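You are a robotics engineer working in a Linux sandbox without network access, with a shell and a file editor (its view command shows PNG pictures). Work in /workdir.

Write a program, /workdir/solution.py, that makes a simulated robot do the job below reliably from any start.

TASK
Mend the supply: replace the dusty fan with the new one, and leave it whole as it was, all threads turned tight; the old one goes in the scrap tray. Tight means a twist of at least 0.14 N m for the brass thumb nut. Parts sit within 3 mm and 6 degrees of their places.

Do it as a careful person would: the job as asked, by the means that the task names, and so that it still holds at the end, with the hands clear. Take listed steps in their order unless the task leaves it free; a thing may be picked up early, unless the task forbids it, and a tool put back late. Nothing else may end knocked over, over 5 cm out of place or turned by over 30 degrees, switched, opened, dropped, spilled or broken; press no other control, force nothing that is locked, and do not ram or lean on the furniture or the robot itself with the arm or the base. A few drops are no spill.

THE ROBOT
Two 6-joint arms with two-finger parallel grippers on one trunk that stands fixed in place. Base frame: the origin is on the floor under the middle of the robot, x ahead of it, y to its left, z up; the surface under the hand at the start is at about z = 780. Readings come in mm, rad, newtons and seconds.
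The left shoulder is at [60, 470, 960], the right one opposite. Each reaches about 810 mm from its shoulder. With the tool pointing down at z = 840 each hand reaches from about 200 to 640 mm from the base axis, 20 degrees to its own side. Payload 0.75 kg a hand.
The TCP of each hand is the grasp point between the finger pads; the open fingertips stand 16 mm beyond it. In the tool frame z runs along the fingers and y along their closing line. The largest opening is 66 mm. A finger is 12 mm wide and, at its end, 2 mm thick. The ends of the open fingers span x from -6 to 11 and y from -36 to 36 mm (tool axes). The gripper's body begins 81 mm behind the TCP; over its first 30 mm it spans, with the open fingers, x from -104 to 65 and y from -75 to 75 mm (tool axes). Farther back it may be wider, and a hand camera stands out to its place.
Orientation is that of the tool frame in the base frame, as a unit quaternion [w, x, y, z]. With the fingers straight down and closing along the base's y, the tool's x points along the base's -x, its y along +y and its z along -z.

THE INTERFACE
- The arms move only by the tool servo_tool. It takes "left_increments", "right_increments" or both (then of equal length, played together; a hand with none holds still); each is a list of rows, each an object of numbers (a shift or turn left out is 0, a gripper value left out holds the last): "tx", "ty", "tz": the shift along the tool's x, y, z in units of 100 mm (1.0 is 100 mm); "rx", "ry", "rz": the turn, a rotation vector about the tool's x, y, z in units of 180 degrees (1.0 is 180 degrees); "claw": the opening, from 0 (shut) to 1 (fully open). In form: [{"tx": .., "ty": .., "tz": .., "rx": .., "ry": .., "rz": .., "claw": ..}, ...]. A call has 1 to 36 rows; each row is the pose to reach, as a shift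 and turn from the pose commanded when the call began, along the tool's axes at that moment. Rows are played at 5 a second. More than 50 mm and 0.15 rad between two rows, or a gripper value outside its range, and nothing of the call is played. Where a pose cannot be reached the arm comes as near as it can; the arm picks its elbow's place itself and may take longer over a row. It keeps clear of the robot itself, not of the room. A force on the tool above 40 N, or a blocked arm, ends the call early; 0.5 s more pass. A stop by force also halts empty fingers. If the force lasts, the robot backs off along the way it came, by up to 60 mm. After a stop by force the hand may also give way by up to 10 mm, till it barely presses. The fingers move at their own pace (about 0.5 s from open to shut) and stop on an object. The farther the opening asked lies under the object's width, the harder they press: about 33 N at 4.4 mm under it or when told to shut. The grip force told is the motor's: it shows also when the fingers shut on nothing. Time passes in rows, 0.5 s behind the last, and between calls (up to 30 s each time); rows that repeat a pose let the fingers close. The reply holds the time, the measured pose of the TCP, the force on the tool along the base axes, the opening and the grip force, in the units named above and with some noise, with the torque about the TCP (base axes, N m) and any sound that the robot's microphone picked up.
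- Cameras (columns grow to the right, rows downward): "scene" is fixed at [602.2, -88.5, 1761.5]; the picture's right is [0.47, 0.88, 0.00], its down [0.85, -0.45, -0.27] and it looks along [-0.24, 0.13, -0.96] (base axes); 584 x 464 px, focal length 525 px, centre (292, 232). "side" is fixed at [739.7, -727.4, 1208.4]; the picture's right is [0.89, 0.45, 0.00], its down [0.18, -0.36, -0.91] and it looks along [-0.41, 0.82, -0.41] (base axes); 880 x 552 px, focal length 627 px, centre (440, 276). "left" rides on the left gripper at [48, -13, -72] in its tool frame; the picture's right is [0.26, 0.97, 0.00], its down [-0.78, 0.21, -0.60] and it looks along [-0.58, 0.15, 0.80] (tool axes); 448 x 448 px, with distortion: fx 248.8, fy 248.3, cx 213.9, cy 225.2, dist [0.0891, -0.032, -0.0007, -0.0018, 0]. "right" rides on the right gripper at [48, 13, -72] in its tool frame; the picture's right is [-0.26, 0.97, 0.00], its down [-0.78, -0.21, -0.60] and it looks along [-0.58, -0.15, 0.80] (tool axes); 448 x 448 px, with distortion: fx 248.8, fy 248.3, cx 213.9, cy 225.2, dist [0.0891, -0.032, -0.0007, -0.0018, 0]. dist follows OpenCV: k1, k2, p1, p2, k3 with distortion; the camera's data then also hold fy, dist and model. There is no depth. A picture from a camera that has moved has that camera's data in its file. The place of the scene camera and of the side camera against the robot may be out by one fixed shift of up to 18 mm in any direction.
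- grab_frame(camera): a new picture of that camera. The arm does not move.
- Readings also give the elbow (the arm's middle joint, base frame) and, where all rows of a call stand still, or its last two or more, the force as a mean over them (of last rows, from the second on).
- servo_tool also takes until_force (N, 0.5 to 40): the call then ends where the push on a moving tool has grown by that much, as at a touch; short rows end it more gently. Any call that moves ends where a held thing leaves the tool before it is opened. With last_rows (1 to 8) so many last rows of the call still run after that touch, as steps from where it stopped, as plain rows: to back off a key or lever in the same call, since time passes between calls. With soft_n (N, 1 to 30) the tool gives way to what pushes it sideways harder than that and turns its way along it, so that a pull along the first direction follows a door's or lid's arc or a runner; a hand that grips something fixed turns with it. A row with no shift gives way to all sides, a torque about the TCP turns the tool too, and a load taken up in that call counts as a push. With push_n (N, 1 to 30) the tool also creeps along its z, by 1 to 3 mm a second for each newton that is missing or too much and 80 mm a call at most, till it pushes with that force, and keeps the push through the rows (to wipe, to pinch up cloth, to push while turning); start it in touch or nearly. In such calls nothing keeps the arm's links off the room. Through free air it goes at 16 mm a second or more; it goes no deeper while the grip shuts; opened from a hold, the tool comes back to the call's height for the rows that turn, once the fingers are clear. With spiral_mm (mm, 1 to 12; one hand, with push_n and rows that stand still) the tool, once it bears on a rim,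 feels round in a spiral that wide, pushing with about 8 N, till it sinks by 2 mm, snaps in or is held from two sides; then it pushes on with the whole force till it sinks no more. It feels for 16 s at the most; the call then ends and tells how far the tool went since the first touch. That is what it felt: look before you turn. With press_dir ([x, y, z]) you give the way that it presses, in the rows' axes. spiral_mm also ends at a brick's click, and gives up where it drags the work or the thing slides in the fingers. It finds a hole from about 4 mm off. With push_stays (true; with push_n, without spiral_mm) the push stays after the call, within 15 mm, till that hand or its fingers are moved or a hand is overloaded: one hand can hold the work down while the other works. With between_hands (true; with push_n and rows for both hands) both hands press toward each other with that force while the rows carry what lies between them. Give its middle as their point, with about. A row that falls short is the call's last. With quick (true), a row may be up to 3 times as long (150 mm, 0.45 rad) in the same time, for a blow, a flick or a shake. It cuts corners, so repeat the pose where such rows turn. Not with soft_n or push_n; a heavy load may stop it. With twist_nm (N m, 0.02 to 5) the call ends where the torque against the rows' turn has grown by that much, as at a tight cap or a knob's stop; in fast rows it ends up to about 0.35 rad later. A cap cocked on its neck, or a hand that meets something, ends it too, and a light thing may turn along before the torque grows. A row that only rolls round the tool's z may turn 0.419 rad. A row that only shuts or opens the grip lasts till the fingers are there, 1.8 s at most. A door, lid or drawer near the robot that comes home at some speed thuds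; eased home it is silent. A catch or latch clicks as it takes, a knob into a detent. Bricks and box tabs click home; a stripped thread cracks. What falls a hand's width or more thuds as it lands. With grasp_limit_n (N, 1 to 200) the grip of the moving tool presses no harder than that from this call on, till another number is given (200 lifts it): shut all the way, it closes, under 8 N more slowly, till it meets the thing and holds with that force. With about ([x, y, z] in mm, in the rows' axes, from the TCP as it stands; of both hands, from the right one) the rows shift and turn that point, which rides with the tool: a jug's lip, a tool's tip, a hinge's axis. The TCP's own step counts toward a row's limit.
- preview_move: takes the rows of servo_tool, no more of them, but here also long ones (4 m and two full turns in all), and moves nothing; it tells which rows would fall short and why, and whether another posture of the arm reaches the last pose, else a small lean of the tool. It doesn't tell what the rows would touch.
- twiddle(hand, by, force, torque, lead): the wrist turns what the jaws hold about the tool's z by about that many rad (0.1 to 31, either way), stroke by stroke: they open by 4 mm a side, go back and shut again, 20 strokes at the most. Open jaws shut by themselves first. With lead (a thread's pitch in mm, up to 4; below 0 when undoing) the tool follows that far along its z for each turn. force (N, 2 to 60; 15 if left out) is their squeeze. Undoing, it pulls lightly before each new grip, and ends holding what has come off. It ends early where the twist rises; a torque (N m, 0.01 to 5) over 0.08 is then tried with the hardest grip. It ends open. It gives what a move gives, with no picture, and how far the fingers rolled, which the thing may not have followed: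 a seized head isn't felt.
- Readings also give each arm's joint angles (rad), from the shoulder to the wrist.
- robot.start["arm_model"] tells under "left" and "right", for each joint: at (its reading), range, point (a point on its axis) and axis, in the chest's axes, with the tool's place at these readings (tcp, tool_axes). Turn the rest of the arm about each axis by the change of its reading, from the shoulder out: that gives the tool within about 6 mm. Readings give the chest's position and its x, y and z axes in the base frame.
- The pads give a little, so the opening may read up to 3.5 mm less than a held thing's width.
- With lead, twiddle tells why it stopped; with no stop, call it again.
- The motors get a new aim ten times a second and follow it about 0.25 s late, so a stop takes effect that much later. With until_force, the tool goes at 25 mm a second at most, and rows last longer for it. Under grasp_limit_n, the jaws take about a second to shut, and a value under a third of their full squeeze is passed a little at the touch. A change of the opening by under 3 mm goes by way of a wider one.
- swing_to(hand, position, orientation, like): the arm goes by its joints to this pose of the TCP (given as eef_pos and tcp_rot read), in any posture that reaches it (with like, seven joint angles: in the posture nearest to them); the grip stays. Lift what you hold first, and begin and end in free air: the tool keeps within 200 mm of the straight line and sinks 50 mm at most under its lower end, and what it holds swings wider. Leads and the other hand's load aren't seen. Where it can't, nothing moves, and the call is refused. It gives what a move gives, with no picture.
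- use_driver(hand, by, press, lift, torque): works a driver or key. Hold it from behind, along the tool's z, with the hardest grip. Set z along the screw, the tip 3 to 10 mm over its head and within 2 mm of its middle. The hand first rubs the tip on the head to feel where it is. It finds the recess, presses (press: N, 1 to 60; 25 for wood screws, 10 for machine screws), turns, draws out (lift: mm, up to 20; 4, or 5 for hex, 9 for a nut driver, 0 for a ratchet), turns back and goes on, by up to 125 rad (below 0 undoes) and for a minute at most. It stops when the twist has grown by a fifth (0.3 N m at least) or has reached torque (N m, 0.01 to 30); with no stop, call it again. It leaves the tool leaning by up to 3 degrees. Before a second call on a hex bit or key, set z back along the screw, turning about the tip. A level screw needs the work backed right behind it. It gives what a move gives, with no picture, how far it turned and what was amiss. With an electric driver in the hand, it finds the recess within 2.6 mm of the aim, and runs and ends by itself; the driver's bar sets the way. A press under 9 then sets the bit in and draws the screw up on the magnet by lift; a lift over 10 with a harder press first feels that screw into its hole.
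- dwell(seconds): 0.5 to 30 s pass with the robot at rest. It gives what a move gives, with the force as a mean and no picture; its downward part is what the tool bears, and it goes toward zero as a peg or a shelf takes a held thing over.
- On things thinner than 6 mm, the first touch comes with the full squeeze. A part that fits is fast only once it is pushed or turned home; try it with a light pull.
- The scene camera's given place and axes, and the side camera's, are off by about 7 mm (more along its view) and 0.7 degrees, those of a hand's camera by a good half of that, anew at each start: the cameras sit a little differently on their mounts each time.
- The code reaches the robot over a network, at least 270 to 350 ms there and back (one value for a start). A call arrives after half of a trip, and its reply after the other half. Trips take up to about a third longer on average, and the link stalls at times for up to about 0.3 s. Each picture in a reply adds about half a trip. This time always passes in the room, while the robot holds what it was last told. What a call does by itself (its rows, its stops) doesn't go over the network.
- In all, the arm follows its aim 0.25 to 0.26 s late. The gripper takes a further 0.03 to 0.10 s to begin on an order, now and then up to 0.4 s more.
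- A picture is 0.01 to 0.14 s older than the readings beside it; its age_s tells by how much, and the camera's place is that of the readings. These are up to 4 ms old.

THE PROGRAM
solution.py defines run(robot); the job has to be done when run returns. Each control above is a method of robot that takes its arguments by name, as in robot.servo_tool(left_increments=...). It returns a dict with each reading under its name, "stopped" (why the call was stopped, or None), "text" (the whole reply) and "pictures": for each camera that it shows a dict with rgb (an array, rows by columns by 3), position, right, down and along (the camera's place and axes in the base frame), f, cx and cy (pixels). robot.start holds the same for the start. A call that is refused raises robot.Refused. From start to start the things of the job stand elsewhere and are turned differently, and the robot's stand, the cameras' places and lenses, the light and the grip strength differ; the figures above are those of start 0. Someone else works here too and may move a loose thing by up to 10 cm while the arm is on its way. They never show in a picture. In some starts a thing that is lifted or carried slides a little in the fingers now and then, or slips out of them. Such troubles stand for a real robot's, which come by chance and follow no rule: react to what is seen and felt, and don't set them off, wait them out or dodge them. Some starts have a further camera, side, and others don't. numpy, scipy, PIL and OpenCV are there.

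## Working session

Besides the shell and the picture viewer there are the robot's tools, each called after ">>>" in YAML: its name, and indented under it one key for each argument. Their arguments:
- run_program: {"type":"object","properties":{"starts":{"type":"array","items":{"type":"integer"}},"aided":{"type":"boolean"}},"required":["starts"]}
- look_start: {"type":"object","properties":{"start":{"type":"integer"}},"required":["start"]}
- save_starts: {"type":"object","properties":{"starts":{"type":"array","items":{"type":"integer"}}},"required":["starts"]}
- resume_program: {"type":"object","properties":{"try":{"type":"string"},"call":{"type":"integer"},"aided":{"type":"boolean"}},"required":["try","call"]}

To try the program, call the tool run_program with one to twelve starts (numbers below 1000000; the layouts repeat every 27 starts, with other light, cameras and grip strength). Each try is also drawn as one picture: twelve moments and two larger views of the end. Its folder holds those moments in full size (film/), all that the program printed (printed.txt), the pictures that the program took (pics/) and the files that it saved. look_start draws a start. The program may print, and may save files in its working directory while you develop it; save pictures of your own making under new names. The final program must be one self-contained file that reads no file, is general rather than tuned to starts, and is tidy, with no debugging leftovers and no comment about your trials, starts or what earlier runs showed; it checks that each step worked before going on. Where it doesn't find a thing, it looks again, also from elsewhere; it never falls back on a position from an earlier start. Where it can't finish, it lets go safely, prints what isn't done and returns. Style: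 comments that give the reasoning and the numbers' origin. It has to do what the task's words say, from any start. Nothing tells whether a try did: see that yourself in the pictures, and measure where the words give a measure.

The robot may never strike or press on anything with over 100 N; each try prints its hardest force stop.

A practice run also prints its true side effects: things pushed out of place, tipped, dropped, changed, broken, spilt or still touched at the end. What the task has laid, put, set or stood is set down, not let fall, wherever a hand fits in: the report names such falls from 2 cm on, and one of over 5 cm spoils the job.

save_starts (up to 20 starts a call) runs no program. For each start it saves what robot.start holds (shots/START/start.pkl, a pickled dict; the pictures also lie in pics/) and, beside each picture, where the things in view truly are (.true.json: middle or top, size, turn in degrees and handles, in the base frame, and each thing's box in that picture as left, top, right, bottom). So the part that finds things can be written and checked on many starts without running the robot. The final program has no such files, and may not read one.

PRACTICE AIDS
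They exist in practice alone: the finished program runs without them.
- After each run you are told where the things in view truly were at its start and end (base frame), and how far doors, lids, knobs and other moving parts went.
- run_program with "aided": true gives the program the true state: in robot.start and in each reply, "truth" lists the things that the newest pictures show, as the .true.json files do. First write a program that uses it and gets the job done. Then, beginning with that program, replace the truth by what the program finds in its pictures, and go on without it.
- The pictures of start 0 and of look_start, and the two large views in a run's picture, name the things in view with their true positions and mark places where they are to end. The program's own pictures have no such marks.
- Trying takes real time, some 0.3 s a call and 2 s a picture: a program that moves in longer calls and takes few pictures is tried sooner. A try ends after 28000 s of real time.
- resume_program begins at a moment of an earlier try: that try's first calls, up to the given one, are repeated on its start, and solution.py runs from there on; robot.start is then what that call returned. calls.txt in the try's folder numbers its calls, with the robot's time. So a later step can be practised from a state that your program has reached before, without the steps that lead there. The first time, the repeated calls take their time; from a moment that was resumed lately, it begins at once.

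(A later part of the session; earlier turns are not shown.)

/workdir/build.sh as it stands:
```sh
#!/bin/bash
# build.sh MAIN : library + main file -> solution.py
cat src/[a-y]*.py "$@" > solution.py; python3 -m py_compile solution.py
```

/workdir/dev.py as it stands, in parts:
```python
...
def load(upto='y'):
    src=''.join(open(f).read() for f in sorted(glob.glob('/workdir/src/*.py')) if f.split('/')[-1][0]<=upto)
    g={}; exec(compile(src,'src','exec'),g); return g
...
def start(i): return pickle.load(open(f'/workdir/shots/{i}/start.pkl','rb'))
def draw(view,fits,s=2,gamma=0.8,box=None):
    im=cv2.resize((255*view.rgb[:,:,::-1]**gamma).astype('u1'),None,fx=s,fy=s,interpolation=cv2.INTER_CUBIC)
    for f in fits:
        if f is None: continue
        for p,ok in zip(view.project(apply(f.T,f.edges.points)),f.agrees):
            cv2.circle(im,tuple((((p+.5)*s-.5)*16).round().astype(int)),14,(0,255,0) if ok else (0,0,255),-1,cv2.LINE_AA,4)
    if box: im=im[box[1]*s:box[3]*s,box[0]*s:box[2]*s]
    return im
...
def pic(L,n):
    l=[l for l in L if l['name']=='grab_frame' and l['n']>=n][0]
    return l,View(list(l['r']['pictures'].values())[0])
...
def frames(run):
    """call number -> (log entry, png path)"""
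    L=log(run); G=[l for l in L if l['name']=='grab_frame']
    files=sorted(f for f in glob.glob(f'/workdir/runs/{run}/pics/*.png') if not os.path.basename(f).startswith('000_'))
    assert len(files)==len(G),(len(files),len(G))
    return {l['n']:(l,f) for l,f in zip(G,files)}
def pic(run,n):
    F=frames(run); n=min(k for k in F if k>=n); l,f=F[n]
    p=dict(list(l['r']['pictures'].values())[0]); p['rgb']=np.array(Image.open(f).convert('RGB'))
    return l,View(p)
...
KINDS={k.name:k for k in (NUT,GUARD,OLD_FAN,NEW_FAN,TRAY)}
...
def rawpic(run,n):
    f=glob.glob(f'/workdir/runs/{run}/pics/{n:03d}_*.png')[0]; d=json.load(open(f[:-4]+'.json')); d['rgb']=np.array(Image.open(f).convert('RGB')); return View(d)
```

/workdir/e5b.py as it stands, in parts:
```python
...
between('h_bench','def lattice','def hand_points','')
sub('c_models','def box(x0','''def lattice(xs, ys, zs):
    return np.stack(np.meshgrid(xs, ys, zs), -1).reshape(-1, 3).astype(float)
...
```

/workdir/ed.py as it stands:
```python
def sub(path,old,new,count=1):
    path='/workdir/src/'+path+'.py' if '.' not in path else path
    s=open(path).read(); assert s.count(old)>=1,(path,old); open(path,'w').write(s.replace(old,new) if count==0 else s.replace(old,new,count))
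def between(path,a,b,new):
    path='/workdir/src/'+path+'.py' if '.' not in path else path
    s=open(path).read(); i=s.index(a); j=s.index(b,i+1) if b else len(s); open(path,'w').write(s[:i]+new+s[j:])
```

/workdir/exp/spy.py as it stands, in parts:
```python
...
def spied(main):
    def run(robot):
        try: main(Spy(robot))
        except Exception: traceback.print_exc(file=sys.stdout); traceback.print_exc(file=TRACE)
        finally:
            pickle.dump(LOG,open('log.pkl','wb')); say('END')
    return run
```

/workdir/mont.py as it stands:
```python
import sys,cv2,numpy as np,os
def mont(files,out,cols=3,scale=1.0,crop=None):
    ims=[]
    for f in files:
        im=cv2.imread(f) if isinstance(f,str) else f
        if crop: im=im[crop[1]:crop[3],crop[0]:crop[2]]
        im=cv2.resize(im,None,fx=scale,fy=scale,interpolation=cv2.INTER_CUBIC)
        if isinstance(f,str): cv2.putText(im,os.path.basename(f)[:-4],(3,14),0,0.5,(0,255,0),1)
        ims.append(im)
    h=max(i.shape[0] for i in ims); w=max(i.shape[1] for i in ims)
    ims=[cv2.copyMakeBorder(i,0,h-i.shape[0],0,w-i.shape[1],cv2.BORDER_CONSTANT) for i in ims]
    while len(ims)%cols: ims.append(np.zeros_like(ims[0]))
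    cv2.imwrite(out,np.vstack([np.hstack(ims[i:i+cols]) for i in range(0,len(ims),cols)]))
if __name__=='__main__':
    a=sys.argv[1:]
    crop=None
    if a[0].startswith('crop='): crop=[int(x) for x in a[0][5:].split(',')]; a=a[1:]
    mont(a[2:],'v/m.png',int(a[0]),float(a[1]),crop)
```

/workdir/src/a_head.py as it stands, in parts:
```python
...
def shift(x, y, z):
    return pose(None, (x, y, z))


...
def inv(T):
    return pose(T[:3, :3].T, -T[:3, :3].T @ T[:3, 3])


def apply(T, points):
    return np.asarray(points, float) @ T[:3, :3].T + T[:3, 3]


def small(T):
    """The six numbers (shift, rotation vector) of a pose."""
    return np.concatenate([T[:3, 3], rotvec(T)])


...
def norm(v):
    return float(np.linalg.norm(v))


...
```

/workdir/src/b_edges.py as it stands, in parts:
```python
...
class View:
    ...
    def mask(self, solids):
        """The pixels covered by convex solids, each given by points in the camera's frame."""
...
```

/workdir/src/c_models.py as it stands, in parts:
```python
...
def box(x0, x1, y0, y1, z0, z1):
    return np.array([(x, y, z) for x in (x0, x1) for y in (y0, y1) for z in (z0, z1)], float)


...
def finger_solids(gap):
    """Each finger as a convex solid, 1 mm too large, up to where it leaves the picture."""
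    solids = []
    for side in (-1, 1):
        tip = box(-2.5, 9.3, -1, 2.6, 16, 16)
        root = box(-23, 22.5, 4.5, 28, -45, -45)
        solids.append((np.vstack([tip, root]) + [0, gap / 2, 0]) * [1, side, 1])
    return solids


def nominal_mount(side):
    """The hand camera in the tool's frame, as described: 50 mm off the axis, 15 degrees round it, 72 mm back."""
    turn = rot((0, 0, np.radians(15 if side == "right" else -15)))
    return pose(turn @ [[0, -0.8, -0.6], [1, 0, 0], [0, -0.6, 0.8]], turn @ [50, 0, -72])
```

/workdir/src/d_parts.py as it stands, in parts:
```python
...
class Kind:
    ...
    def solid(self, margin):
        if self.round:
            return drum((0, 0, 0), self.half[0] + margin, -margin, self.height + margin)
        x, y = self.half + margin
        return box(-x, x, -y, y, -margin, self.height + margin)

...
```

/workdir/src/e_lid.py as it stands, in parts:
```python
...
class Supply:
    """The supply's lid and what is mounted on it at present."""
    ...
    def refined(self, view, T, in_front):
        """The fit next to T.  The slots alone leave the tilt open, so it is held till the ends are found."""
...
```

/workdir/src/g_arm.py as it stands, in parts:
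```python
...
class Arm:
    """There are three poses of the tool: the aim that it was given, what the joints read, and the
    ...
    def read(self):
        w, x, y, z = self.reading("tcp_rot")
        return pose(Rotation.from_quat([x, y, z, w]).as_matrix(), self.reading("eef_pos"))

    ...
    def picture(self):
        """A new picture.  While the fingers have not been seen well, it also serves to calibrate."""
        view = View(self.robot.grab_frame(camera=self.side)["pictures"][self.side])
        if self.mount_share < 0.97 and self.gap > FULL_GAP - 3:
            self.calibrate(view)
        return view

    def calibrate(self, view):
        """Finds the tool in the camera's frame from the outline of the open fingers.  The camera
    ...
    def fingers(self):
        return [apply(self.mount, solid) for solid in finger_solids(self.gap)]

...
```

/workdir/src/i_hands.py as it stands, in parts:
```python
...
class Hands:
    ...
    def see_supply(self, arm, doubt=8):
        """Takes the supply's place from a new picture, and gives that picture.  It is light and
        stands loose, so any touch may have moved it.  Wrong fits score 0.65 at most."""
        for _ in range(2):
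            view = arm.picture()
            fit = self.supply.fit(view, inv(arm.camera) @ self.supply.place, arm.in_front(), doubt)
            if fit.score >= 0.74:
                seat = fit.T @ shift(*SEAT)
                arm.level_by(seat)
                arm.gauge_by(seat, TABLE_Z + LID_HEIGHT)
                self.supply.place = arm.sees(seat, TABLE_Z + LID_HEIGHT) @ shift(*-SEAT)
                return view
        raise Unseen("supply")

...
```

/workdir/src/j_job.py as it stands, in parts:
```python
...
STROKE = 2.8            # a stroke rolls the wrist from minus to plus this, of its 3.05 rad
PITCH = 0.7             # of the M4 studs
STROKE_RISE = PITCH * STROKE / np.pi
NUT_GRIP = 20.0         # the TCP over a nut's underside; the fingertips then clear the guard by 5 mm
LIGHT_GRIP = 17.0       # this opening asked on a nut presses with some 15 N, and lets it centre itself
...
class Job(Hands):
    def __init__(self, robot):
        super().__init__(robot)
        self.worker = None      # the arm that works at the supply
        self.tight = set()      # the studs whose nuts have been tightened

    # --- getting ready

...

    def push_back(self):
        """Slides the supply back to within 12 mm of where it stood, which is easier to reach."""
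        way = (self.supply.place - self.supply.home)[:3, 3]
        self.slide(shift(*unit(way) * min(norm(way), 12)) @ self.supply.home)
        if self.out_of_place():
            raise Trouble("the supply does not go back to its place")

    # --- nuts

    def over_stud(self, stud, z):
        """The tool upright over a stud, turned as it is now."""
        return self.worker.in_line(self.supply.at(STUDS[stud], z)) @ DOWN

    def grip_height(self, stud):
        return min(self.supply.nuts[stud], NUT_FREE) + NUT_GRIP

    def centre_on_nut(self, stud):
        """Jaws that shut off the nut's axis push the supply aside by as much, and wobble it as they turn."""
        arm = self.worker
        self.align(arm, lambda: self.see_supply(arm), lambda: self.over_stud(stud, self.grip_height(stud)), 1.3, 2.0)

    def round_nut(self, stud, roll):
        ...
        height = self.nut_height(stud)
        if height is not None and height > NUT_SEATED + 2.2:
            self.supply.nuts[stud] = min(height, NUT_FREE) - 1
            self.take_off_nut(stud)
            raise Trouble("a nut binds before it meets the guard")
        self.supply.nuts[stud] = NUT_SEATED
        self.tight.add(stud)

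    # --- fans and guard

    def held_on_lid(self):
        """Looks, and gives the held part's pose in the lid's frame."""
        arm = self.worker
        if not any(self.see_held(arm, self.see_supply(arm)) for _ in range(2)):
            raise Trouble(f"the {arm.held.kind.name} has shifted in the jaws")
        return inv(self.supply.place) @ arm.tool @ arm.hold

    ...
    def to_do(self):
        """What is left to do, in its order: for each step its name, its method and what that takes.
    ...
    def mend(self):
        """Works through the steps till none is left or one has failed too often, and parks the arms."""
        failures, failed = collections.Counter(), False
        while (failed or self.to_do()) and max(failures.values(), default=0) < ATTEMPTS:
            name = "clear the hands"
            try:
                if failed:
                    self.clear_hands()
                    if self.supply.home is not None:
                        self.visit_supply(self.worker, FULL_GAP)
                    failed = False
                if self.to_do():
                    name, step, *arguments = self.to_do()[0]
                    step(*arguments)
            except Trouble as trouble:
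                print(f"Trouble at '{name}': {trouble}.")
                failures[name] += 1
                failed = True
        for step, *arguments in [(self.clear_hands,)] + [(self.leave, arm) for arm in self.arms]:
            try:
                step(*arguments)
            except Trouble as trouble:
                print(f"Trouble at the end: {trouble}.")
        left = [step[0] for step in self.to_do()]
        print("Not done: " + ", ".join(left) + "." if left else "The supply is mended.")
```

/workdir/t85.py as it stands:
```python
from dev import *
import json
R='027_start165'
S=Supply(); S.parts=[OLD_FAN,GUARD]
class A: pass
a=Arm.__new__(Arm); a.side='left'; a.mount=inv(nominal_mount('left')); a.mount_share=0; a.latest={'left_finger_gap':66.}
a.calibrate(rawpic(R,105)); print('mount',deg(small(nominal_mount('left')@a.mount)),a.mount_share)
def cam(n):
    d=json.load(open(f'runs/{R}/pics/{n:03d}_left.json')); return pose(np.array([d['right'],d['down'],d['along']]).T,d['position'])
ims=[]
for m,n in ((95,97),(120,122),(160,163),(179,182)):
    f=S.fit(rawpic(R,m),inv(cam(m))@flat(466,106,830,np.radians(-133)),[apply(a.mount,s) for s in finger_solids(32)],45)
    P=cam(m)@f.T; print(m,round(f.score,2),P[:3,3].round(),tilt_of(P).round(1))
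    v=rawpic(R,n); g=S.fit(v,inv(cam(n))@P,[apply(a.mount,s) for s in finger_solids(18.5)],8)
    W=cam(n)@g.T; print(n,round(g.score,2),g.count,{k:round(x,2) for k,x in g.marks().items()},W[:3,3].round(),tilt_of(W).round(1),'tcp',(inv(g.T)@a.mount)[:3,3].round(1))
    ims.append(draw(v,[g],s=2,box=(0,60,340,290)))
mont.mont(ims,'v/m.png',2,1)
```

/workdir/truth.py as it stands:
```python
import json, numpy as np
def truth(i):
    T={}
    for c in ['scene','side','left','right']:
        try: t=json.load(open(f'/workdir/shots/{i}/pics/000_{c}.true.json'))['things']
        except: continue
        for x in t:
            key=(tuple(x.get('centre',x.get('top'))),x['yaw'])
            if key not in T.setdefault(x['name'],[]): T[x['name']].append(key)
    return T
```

```bash
cd /workdir; cat > t86.py <<'EOF'
from dev import *
import os
cases=[]
for d in sorted(glob.glob('runs/019_*')+glob.glob('runs/014_*')+glob.glob('runs/022_*')):
    run=d[5:]
    try: F=frames(run)
    except Exception as e: continue
    for n,(l,f) in F.items():
        for x in l.get('fits',[])[:1]:
            side=list(l['r']['pictures'])[0]
            cases.append(dict(run=run,n=n,side=side,mount=x['mount'],gap=x['gap'],kind=x['kind'],off=small(nominal_mount(side)@x['mount'])[:3]))
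pickle.dump(cases,open('fingercases.pkl','wb')); print(len(cases))
seen={}
for c in cases: seen[(c['run'],c['side'])]=c['off']
for k,v in sorted(seen.items(),key=lambda kv:kv[1][1]*(1 if kv[0][1]=='left' else -1))[-8:]: print(k,v.round(1))
EOF
python3 t86.py
```

```text
6372
('014_start84', 'left') [ 2.5  3.2 -0.3]
('014_start75', 'left') [ 2.8  3.4 -3.4]
('014_start80', 'left') [-0.3  3.7  2.5]
('022_start125', 'right') [-3.  -3.8 -0. ]
('019_start107', 'left') [ 1.3  3.9 -3.5]
('022_start117', 'left') [ 4.7  4.2 -6.1]
('014_start86', 'left') [-5.1  4.5  7.9]
('022_start127', 'left') [ 3.   4.8 -1.7]
```

```bash
cd /workdir; cat > t87.py <<'EOF'
from dev import *
import sys
cases=pickle.load(open('fingercases.pkl','rb'))
ims=[]
for run,side in (('014_start86','left'),('022_start127','left'),('022_start125','right')):
    for g in (18.5,32,49):
        C=[c for c in cases if c['run']==run and c['side']==side and abs(c['gap']-g)<2.5]
        if not C: continue
        c=C[len(C)//2]; l,v=pic(run,c['n']); im=draw(v,[],s=1,gamma=0.55).copy()
        m=v.mask([apply(c['mount'],s) for s in finger_solids(c['gap'])])
        cv2.drawContours(im,cv2.findContours(m,cv2.RETR_LIST,cv2.CHAIN_APPROX_NONE)[0],-1,(0,255,0),1)
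        cv2.putText(im,f"{run[-3:]} {c['n']} {c['gap']}",(3,14),0,.5,(0,255,0)); ims.append(im)
mont.mont(ims,'v/m.png',3,1)
EOF
python3 t87.py
```

```text
(no output)
```

View /workdir/v/m.png

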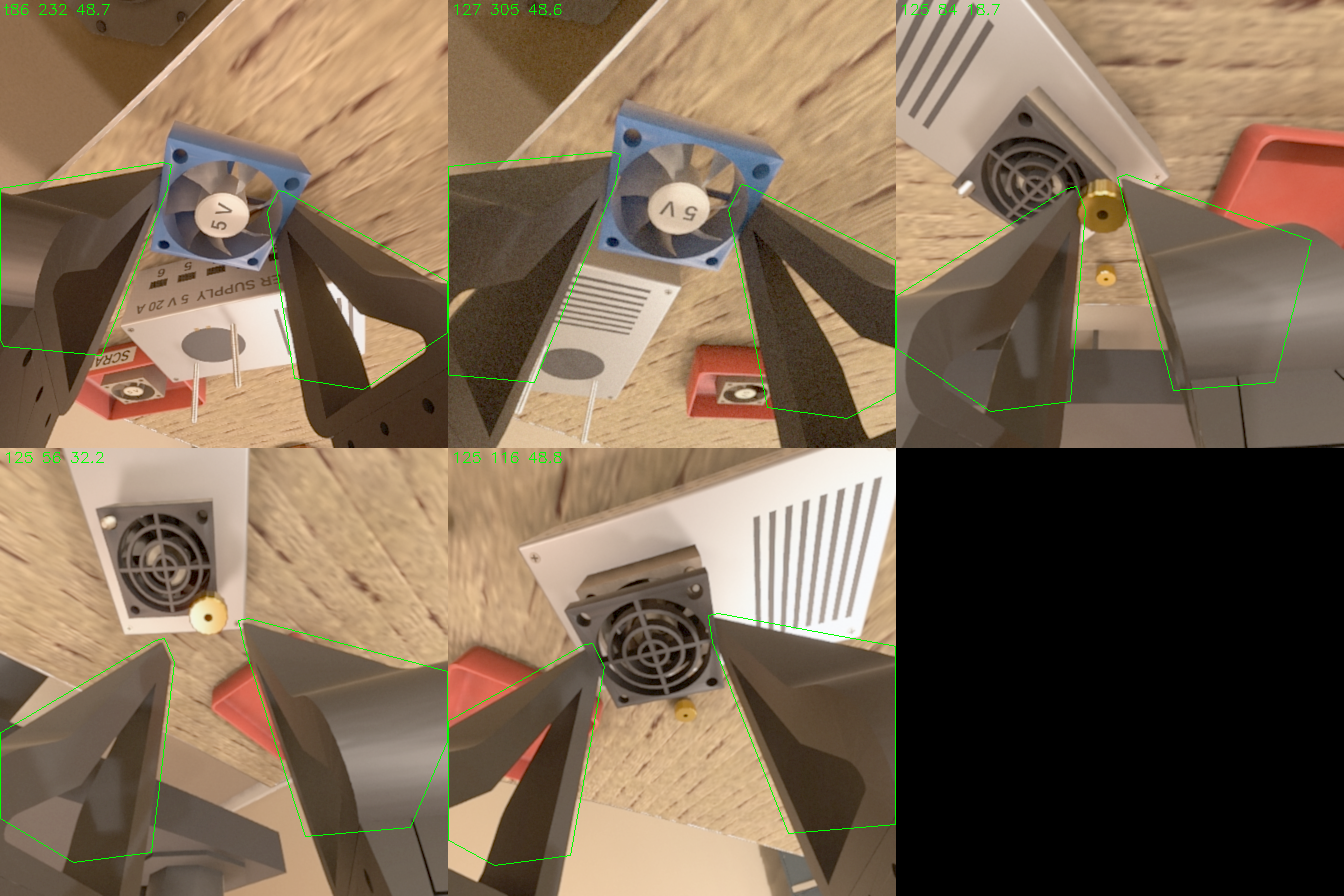

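```bash
cd /workdir; cat > t88.py <<'EOF'
from dev import *
import sys,json
cases=pickle.load(open('fingercases.pkl','rb'))
def roots(gap):
    return [(box(-26,25.5,5,40,-38,-66)+[0,gap/2,0])*[1,side,1] for side in (-1,1)]
exec(sys.argv[1]) if len(sys.argv)>1 else None
a=Arm.__new__(Arm); a.side='left'; a.mount=inv(nominal_mount('left')); a.mount_share=0; a.latest={'left_finger_gap':66.}
a.calibrate(rawpic('027_start165',105))
items=[(rawpic('027_start165',n),a.mount,g,f'165 {n}') for n,g in ((97,18.5),(95,32),(105,66))]
for run,side,g in (('022_start125','right',18.5),('022_start125','right',32),('022_start125','right',49),('014_start86','left',49),('014_start84','left',18.5),('014_start75','left',18.5),('022_start117','left',18.5),('022_start117','left',32),('014_start80','left',18.5)):
    C=[c for c in cases if c['run']==run and c['side']==side and abs(c['gap']-g)<2.5]
    if C: c=C[len(C)//2]; items.append((pic(run,c['n'])[1],c['mount'],c['gap'],run[-3:]))
ims=[]
for v,mount,gap,name in items[:9]:
    im=draw(v,[],s=1,gamma=0.55).copy()
    m=v.mask([apply(mount,s) for s in finger_solids(gap)+roots(gap)])
    cv2.drawContours(im,cv2.findContours(m,cv2.RETR_LIST,cv2.CHAIN_APPROX_NONE)[0],-1,(0,255,0),1)
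    cv2.putText(im,f"{name} {gap}",(3,14),0,.5,(0,255,0)); ims.append(im)
mont.mont(ims,'v/m.png',3,1)
EOF
python3 t88.py
```

```text
(no output)
```

View /workdir/v/m.png

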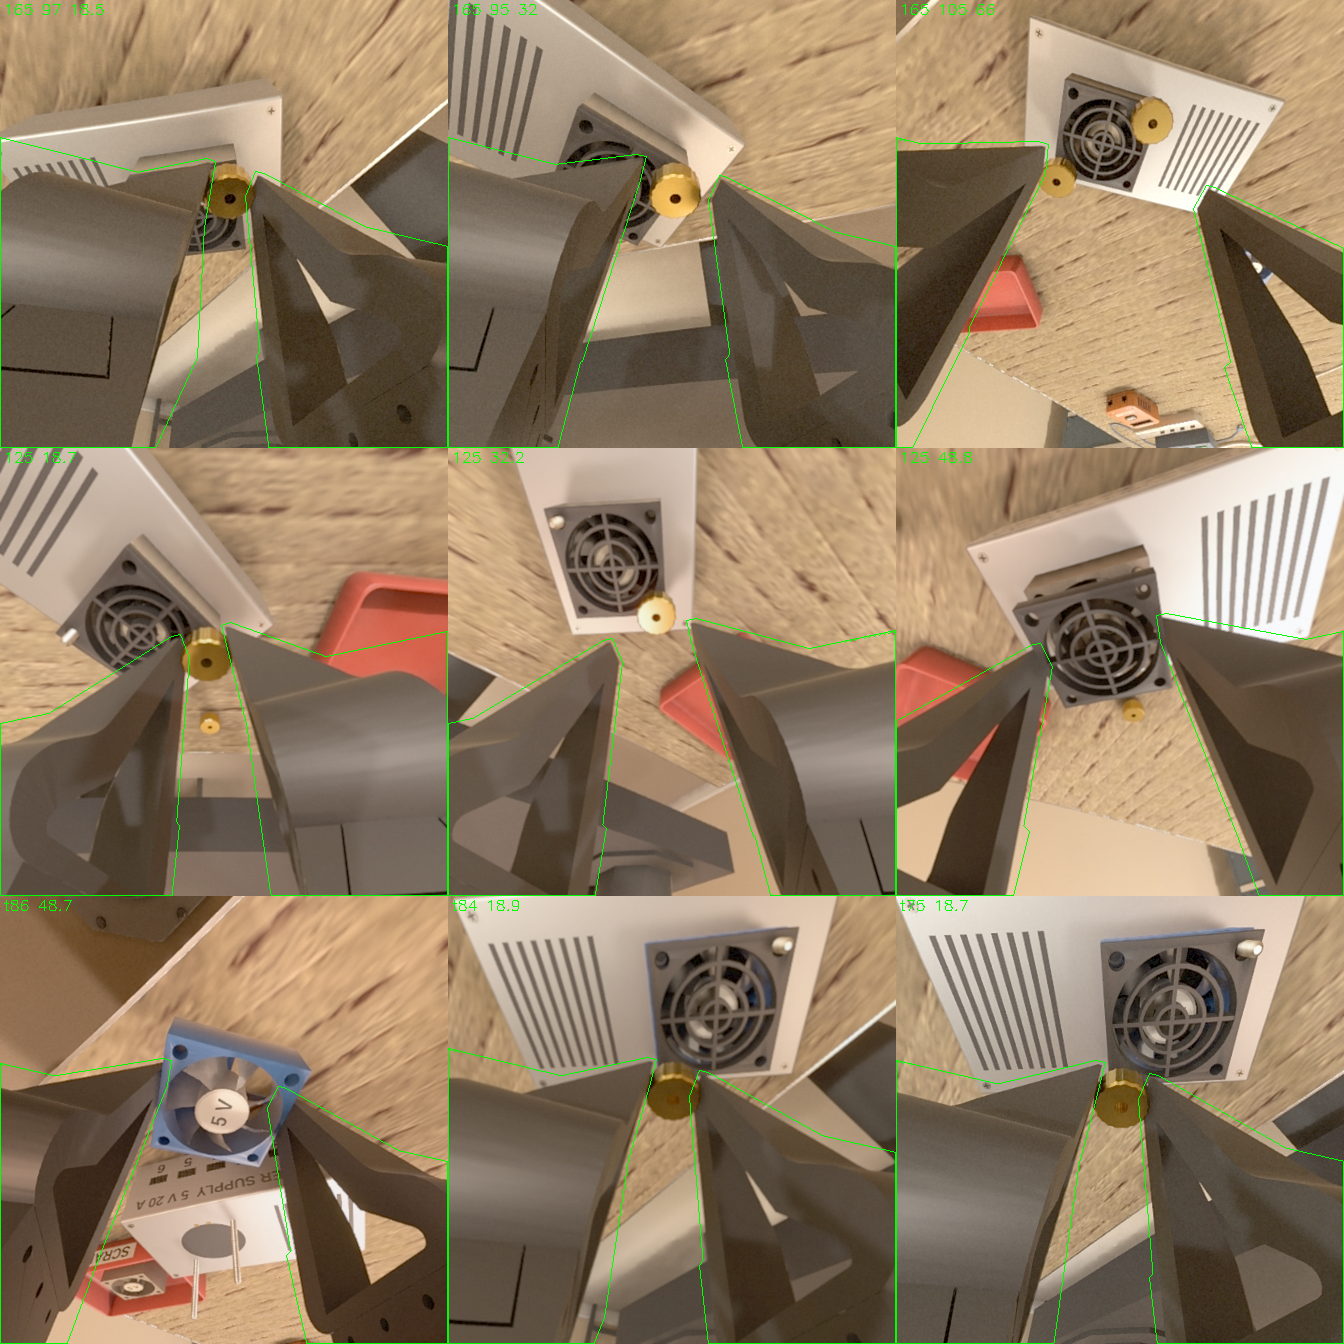

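```bash
cd /workdir; python3 t88.py "def roots(gap): return [(box(-26,24.5,8,40,-42,-66)+[0,gap/2,0])*[1,side,1] for side in (-1,1)]"
```

```text
(no output)
```

View /workdir/v/m.png

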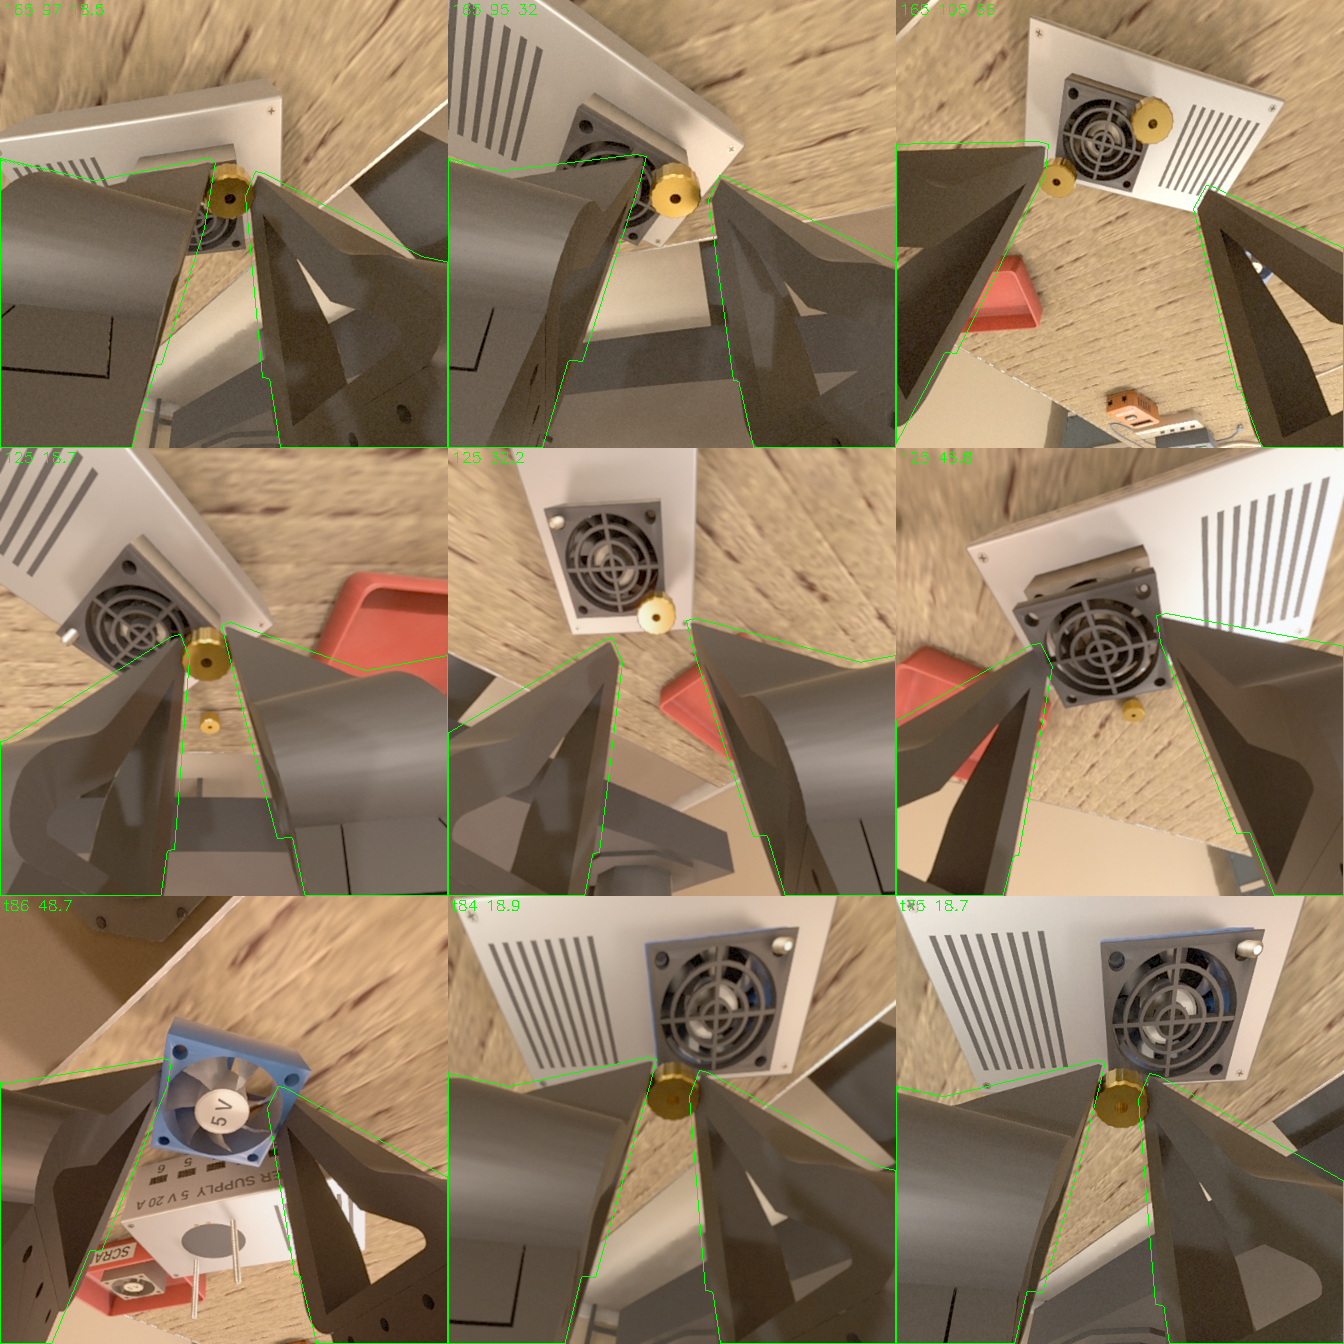

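```bash
cd /workdir; nproc; sed -n '/^def refit/,/^def rawpic/p' dev.py; python3 - <<'EOF'
from ed import *
sub('c_models','''    """Each finger as a convex solid, 1 mm too large, up to where it leaves the picture."""''','''    """Each finger as a convex solid, 1 mm too large, up to its root."""''')
sub('c_models','''def nominal_mount(side):''','''def finger_roots(gap):
    """The blocks that carry the fingers.  They are next to the camera, and fill the picture's corners."""
    return [(box(-26, 24.5, 8, 40, -42, -66) + [0, gap / 2, 0]) * [1, side, 1] for side in (-1, 1)]


def nominal_mount(side):''')
sub('g_arm','for solid in finger_solids(self.gap)]','for solid in finger_solids(self.gap) + finger_roots(self.gap)]')
EOF
cat > t89.py <<'EOF'
from dev import *
import multiprocessing as mp
cv2.setNumThreads(1)
def one(run):
    out=[]
    try: F=frames(run)
    except Exception: return out
    for n,(l,f) in F.items():
        for x in l.get('fits',[]):
            if x['kind']!='lid': continue
            if x['score']>0.93 and n%5: continue
            v=pic(run,n)[1]; S=Supply(); S.parts=[KINDS[p] for p in x['parts']]; S.nuts={i:27 for i in x['nuts']}
            held=[apply(x['mount']@x['hold'],KINDS[x['held']].solid(1.5))] if x['held'] else []
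            old=[apply(x['mount'],s) for s in finger_solids(x['gap'])]+held
            new=old+[apply(x['mount'],s) for s in finger_roots(x['gap'])]
            a,b=S.refined(v,x['T'],old),S.refined(v,x['T'],new)
            wrong=max((g.score for g in (S.refined(v,x['T']@shift(dx,dy,0),new) for dx,dy in ((6,0),(-6,0),(0,8))) if norm((inv(x['T'])@g.T@shift(25,0,20))[:3,3]-[25,0,20])>3),default=0)
            out.append((run,n,x['gap'],x['held'],a.score,b.score,norm(apply(a.T,(25,0,30))-apply(b.T,(25,0,30))),wrong))
    return out
runs=[d[5:] for d in sorted(glob.glob('runs/019_*')+glob.glob('runs/014_*')+glob.glob('runs/022_*')+glob.glob('runs/024_*'))]
R=sum(mp.Pool().map(one,runs),[]); pickle.dump(R,open('maskreg.pkl','wb'))
A=np.array([r[4:] for r in R]); print(len(A))
for name,c in zip(('old','new','shift','wrong'),A.T): print(name,np.percentile(c,[0,.2,1,5,50,95,99,99.8,100]).round(2))
for r in sorted(R,key=lambda r:r[5])[:10]: print(r[:4],np.round(r[4:],2))
print()
for r in sorted(R,key=lambda r:-r[7])[:6]: print(r[:4],np.round(r[4:],2))
EOF
time OMP_NUM_THREADS=1 python3 t89.py; sed -i 's/finger_solids(18.5)/finger_solids(18.5)+finger_roots(18.5)/' t85.py; python3 t85.py | cut -c1-20
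```

```text
2
def refit(l,v):
    """the logged fits of a picture, as Fit objects for drawing"""
    out=[]
    for f in l.get('fits',[]):
        fingers=[apply(f['mount'],s) for s in finger_solids(f['gap'])]
        if f['kind']=='lid':
            S=Supply(); S.place=np.eye(4); S.parts=[KINDS[p] for p in f['parts']]; S.nuts=f['nuts']
            front=fingers+([apply(f['mount']@f['hold'],KINDS[f['held']].solid(1.5))] if f['held'] else [])
            e=S.edges_in(v,f['T'],front)[0]
        else:
            k=KINDS[f['kind'].replace('held ','')]; e=k.edges_from(inv(f['T'])[:3,3]).visible(v,f['T'],v.mask(fingers))
        t,nrm,found=match_edges(v,e,f['T'],1.5)
        out.append(Fit(f['T'],e,found&(np.abs(np.sum((v.project(apply(f['T'],e.points))-t)*nrm,1))<0.8)))
    return out
def showfits(items,box=None,s=2,cols=2,gamma=0.7):
    ims=[]
    for run,n in items:
        l,v=pic(run,n); im=draw(v,refit(l,v),s=s,gamma=gamma,box=box).copy(); cv2.putText(im,f"{run[-7:]} {l['n']}",(3,14),0,.5,(0,255,0)); ims.append(im)
    mont.mont(ims,'/workdir/v/m.png',cols,1)
def share(fit,*groups):
    c=np.isin(fit.edges.group,groups) if groups else np.ones(len(fit.agrees),bool)
    return float(fit.agrees[c].mean()) if c.sum()>=4 else 0.0
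Fit.share=share
def rawpic(run,n):
1547
old [0.75 0.79 0.82 0.85 0.95 0.99 1.   1.   1.  ]
new [0.76 0.8  0.82 0.85 0.95 0.99 1.   1.   1.  ]
shift [0.   0.   0.   0.   0.   0.   0.02 0.06 0.15]
wrong [0.36 0.37 0.4  0.53 0.62 0.76 0.83 0.85 0.86]
('019_start108', 141, 66.1, None) [0.76 0.76 0.   0.56]
('019_start104', 341, 18.7, 'thumb nut') [0.78 0.78 0.   0.48]
('019_start114', 358, 18.4, 'thumb nut') [0.79 0.79 0.   0.37]
('019_start104', 487, 32.3, None) [0.8  0.8  0.   0.46]
('014_start78', 376, 18.7, 'thumb nut') [0.8  0.8  0.   0.67]
('019_start115', 470, 18.6, 'thumb nut') [0.79 0.8  0.15 0.68]
('019_start113', 276, 65.7, None) [0.8  0.8  0.   0.58]
('019_start112', 510, 31.8, None) [0.81 0.81 0.   0.75]
('019_start108', 139, 66.1, None) [0.81 0.81 0.   0.57]
('019_start115', 402, 32.1, None) [0.81 0.81 0.   0.63]

('014_start82', 35, 31.9, None) [0.97 0.97 0.   0.86]
('019_start108', 25, 31.9, None) [0.98 0.98 0.   0.86]
('014_start82', 45, 31.7, None) [0.98 0.98 0.   0.85]
('019_start108', 40, 32.3, None) [0.98 0.98 0.   0.85]
('014_start74', 15, 31.7, None) [0.97 0.97 0.   0.85]
('014_start74', 20, 32.0, None) [0.98 0.98 0.   0.85]
mount [ 2.42  5.6   
95 0.97 [459.  95. 8
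97 0.97 157 {np.str_
120 0.96 [460.  95. 
122 0.97 156 {np.str
160 0.95 [460.  94. 
163 0.97 164 {np.str
179 0.95 [459.  94. 
182 0.97 154 {np.str
real	4m1.921s
user	7m24.517s
sys	0m2.418s
```

```bash
cd /workdir; python3 - <<'EOF'
from ed import *
import re
s=open('src/j_job.py').read()
s=s.replace('''STROKE_RISE = PITCH * STROKE / np.pi
''','')
i=s.index("    # --- nuts\n"); j=s.index("    # --- fans and guard")
body=s[i:j].replace('STROKE_RISE','self.stroke_rise')
body=re.sub(r'\bSTROKE\b','self.stroke',body)
body=body.replace('''    # --- nuts

''','''    # --- nuts

    @property
    def stroke_rise(self):
        return PITCH * self.stroke / np.pi

''')
s=s[:i]+body+s[j:]
s=s.replace('''        self.tight = set()      # the studs whose nuts have been tightened
''','''        self.tight = set()      # the studs whose nuts have been tightened
        self.stroke = STROKE
''')
s=s.replace('''                    name, step, *arguments = self.to_do()[0]
''','''                    name, step, *arguments = self.to_do()[0]
                    # A step that has failed takes shorter strokes, and so its looks from other sides.
                    self.stroke = STROKE - 0.4 * (failures[name] % 3)
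''')
open('src/j_job.py','w').write(s)
sub('i_hands','Wrong fits score 0.65 at most.','A fit to anything else scores 0.65 at most.')
EOF
awk 'length>120' src/*.py; grep -n "self.stroke" src/j_job.py | cut -c1-140; P=runs/027_start166/pics; N=$(ls $P/*.png | wc -l); echo $N; python3 mont.py 8 0.42 $(ls $P/*.png | tail -88 | head -48)
```

```text
19:        self.stroke = STROKE
114:        return PITCH * self.stroke / np.pi
161:        self.round_nut(stud, self.stroke)
164:            seated, free = nuts[stud] == NUT_SEATED, nuts[stud] + self.stroke_rise > NUT_FREE + 0.2
165:            arm.roll_to(-self.stroke, arm.resting, 0 if seated or free else LIGHT_GRIP)
166:            nuts[stud] += self.stroke_rise
169:            self.new_grip(stud, self.stroke)
205:            arm.roll_to(-self.stroke, arm.resting, None)
207:            arm.roll_to(self.stroke, arm.bearing(0.002), None)
220:        arm.held, nuts[stud] = None, NUT_FREE - self.stroke_rise
221:        self.new_grip(stud, -self.stroke)
225:        while nuts[stud] > NUT_SEATED + self.stroke_rise + 0.1:
227:            arm.roll_to(self.stroke, arm.bearing(-0.011), LIGHT_GRIP)
228:            nuts[stud] -= self.stroke_rise
229:            self.new_grip(stud, -self.stroke)
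240:        self.round_nut(stud, -self.stroke)
242:            if arm.twist(self.stroke - arm.roll, 0.17, 0.12):
247:            self.new_grip(stud, -self.stroke)
527:                    self.stroke = STROKE - 0.4 * (failures[name] % 3)
185
```

View /workdir/v/m.png

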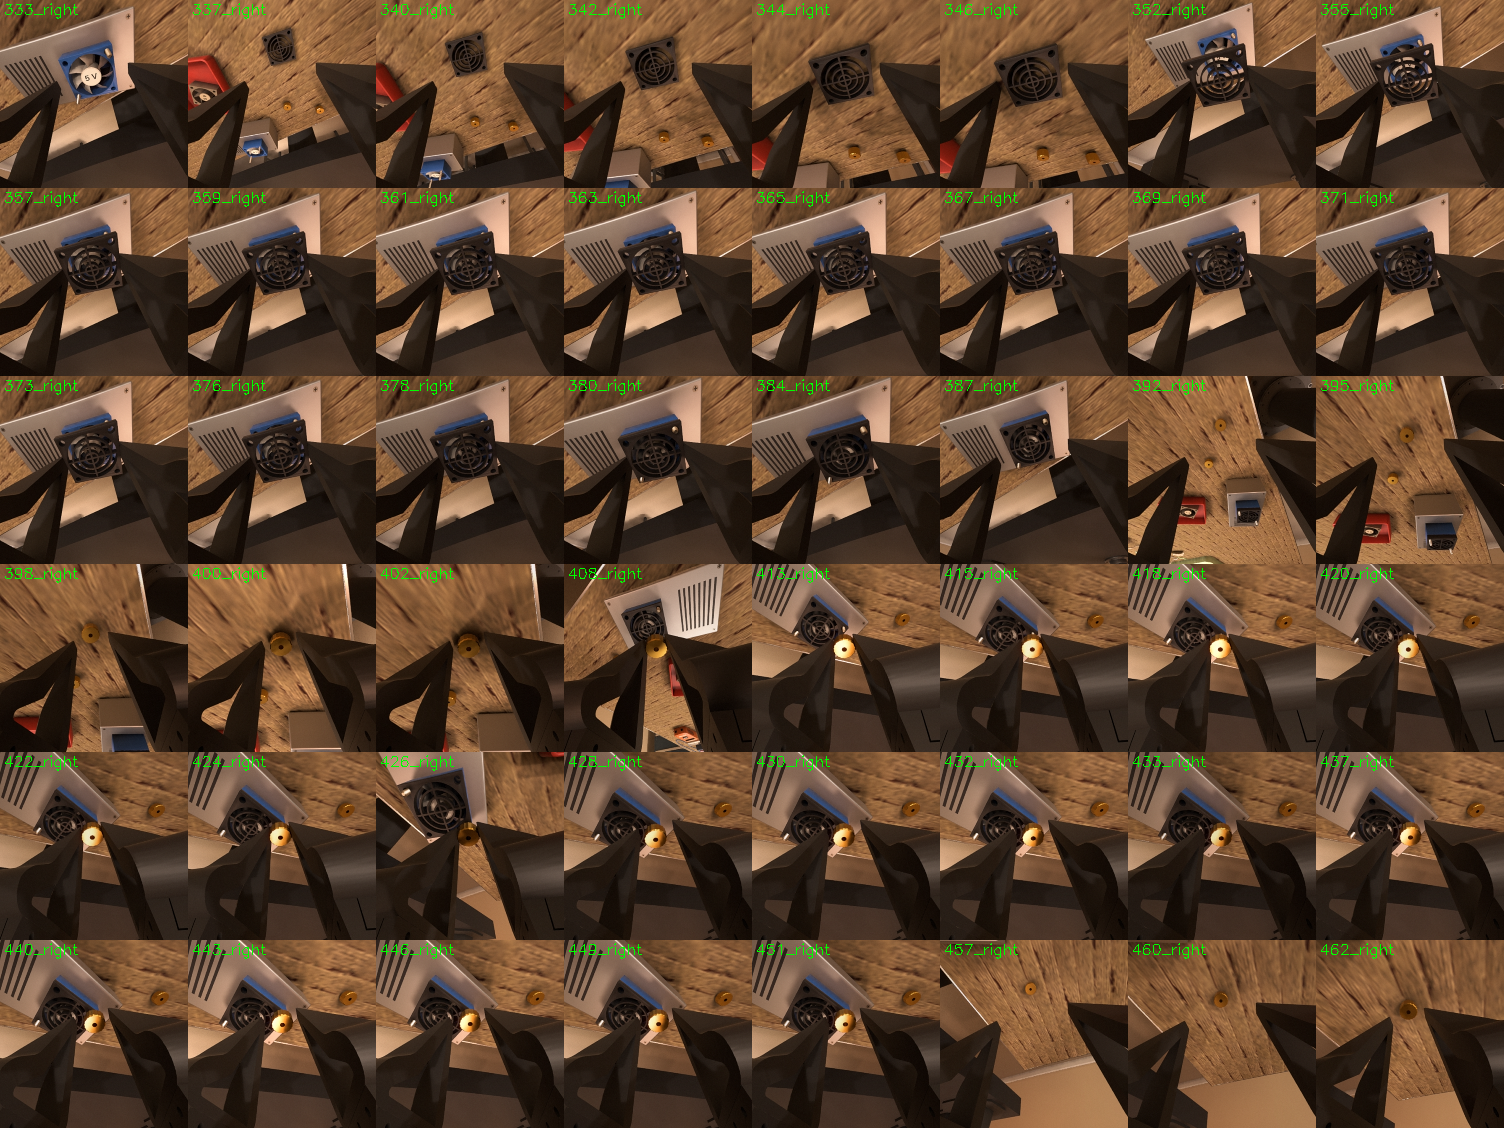

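```bash
cd /workdir; P=runs/027_start166/pics; python3 mont.py 4 0.75 $(ls $P/*.png | tail -42 | head -12)
```

```text
(no output)
```

View /workdir/v/m.png

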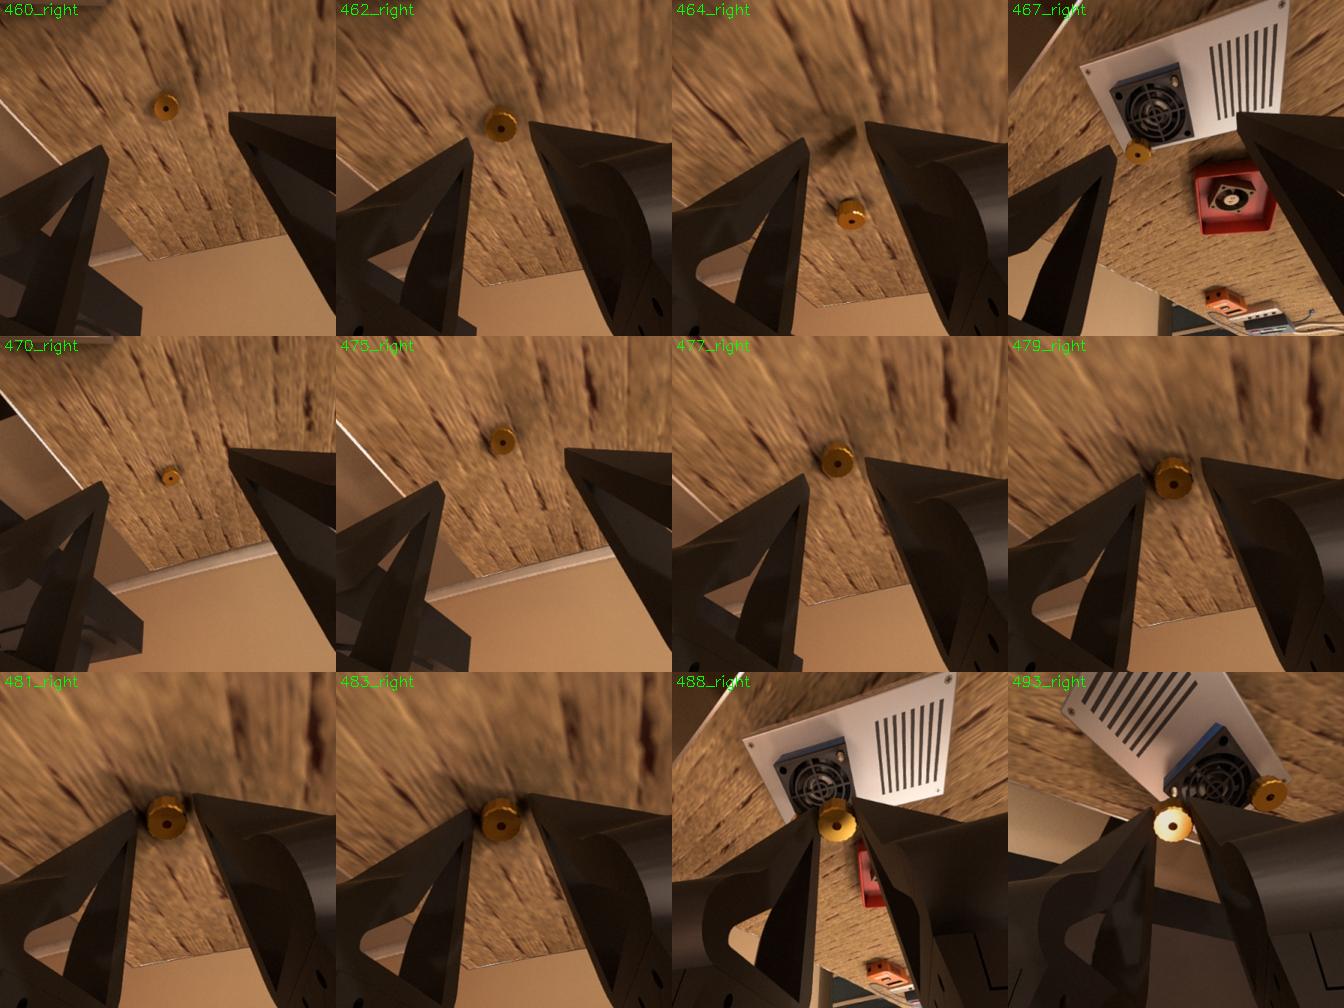

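```bash
cd /workdir; cat exp/full.py; cat > exp/e17.py <<'EOF'
def main(robot):
    forced=2.0 if int(robot.start['left_eef_pos'][0]*10)%3 else 2.4
    Job.stroke=property(lambda s:forced,lambda s,v:None); print('stroke',forced)
    Job(robot).mend()
run=spied(main)
EOF
./build.sh exp/spy.py exp/e17.py
```

```text
run=spied(lambda robot: Job(robot).mend())
```

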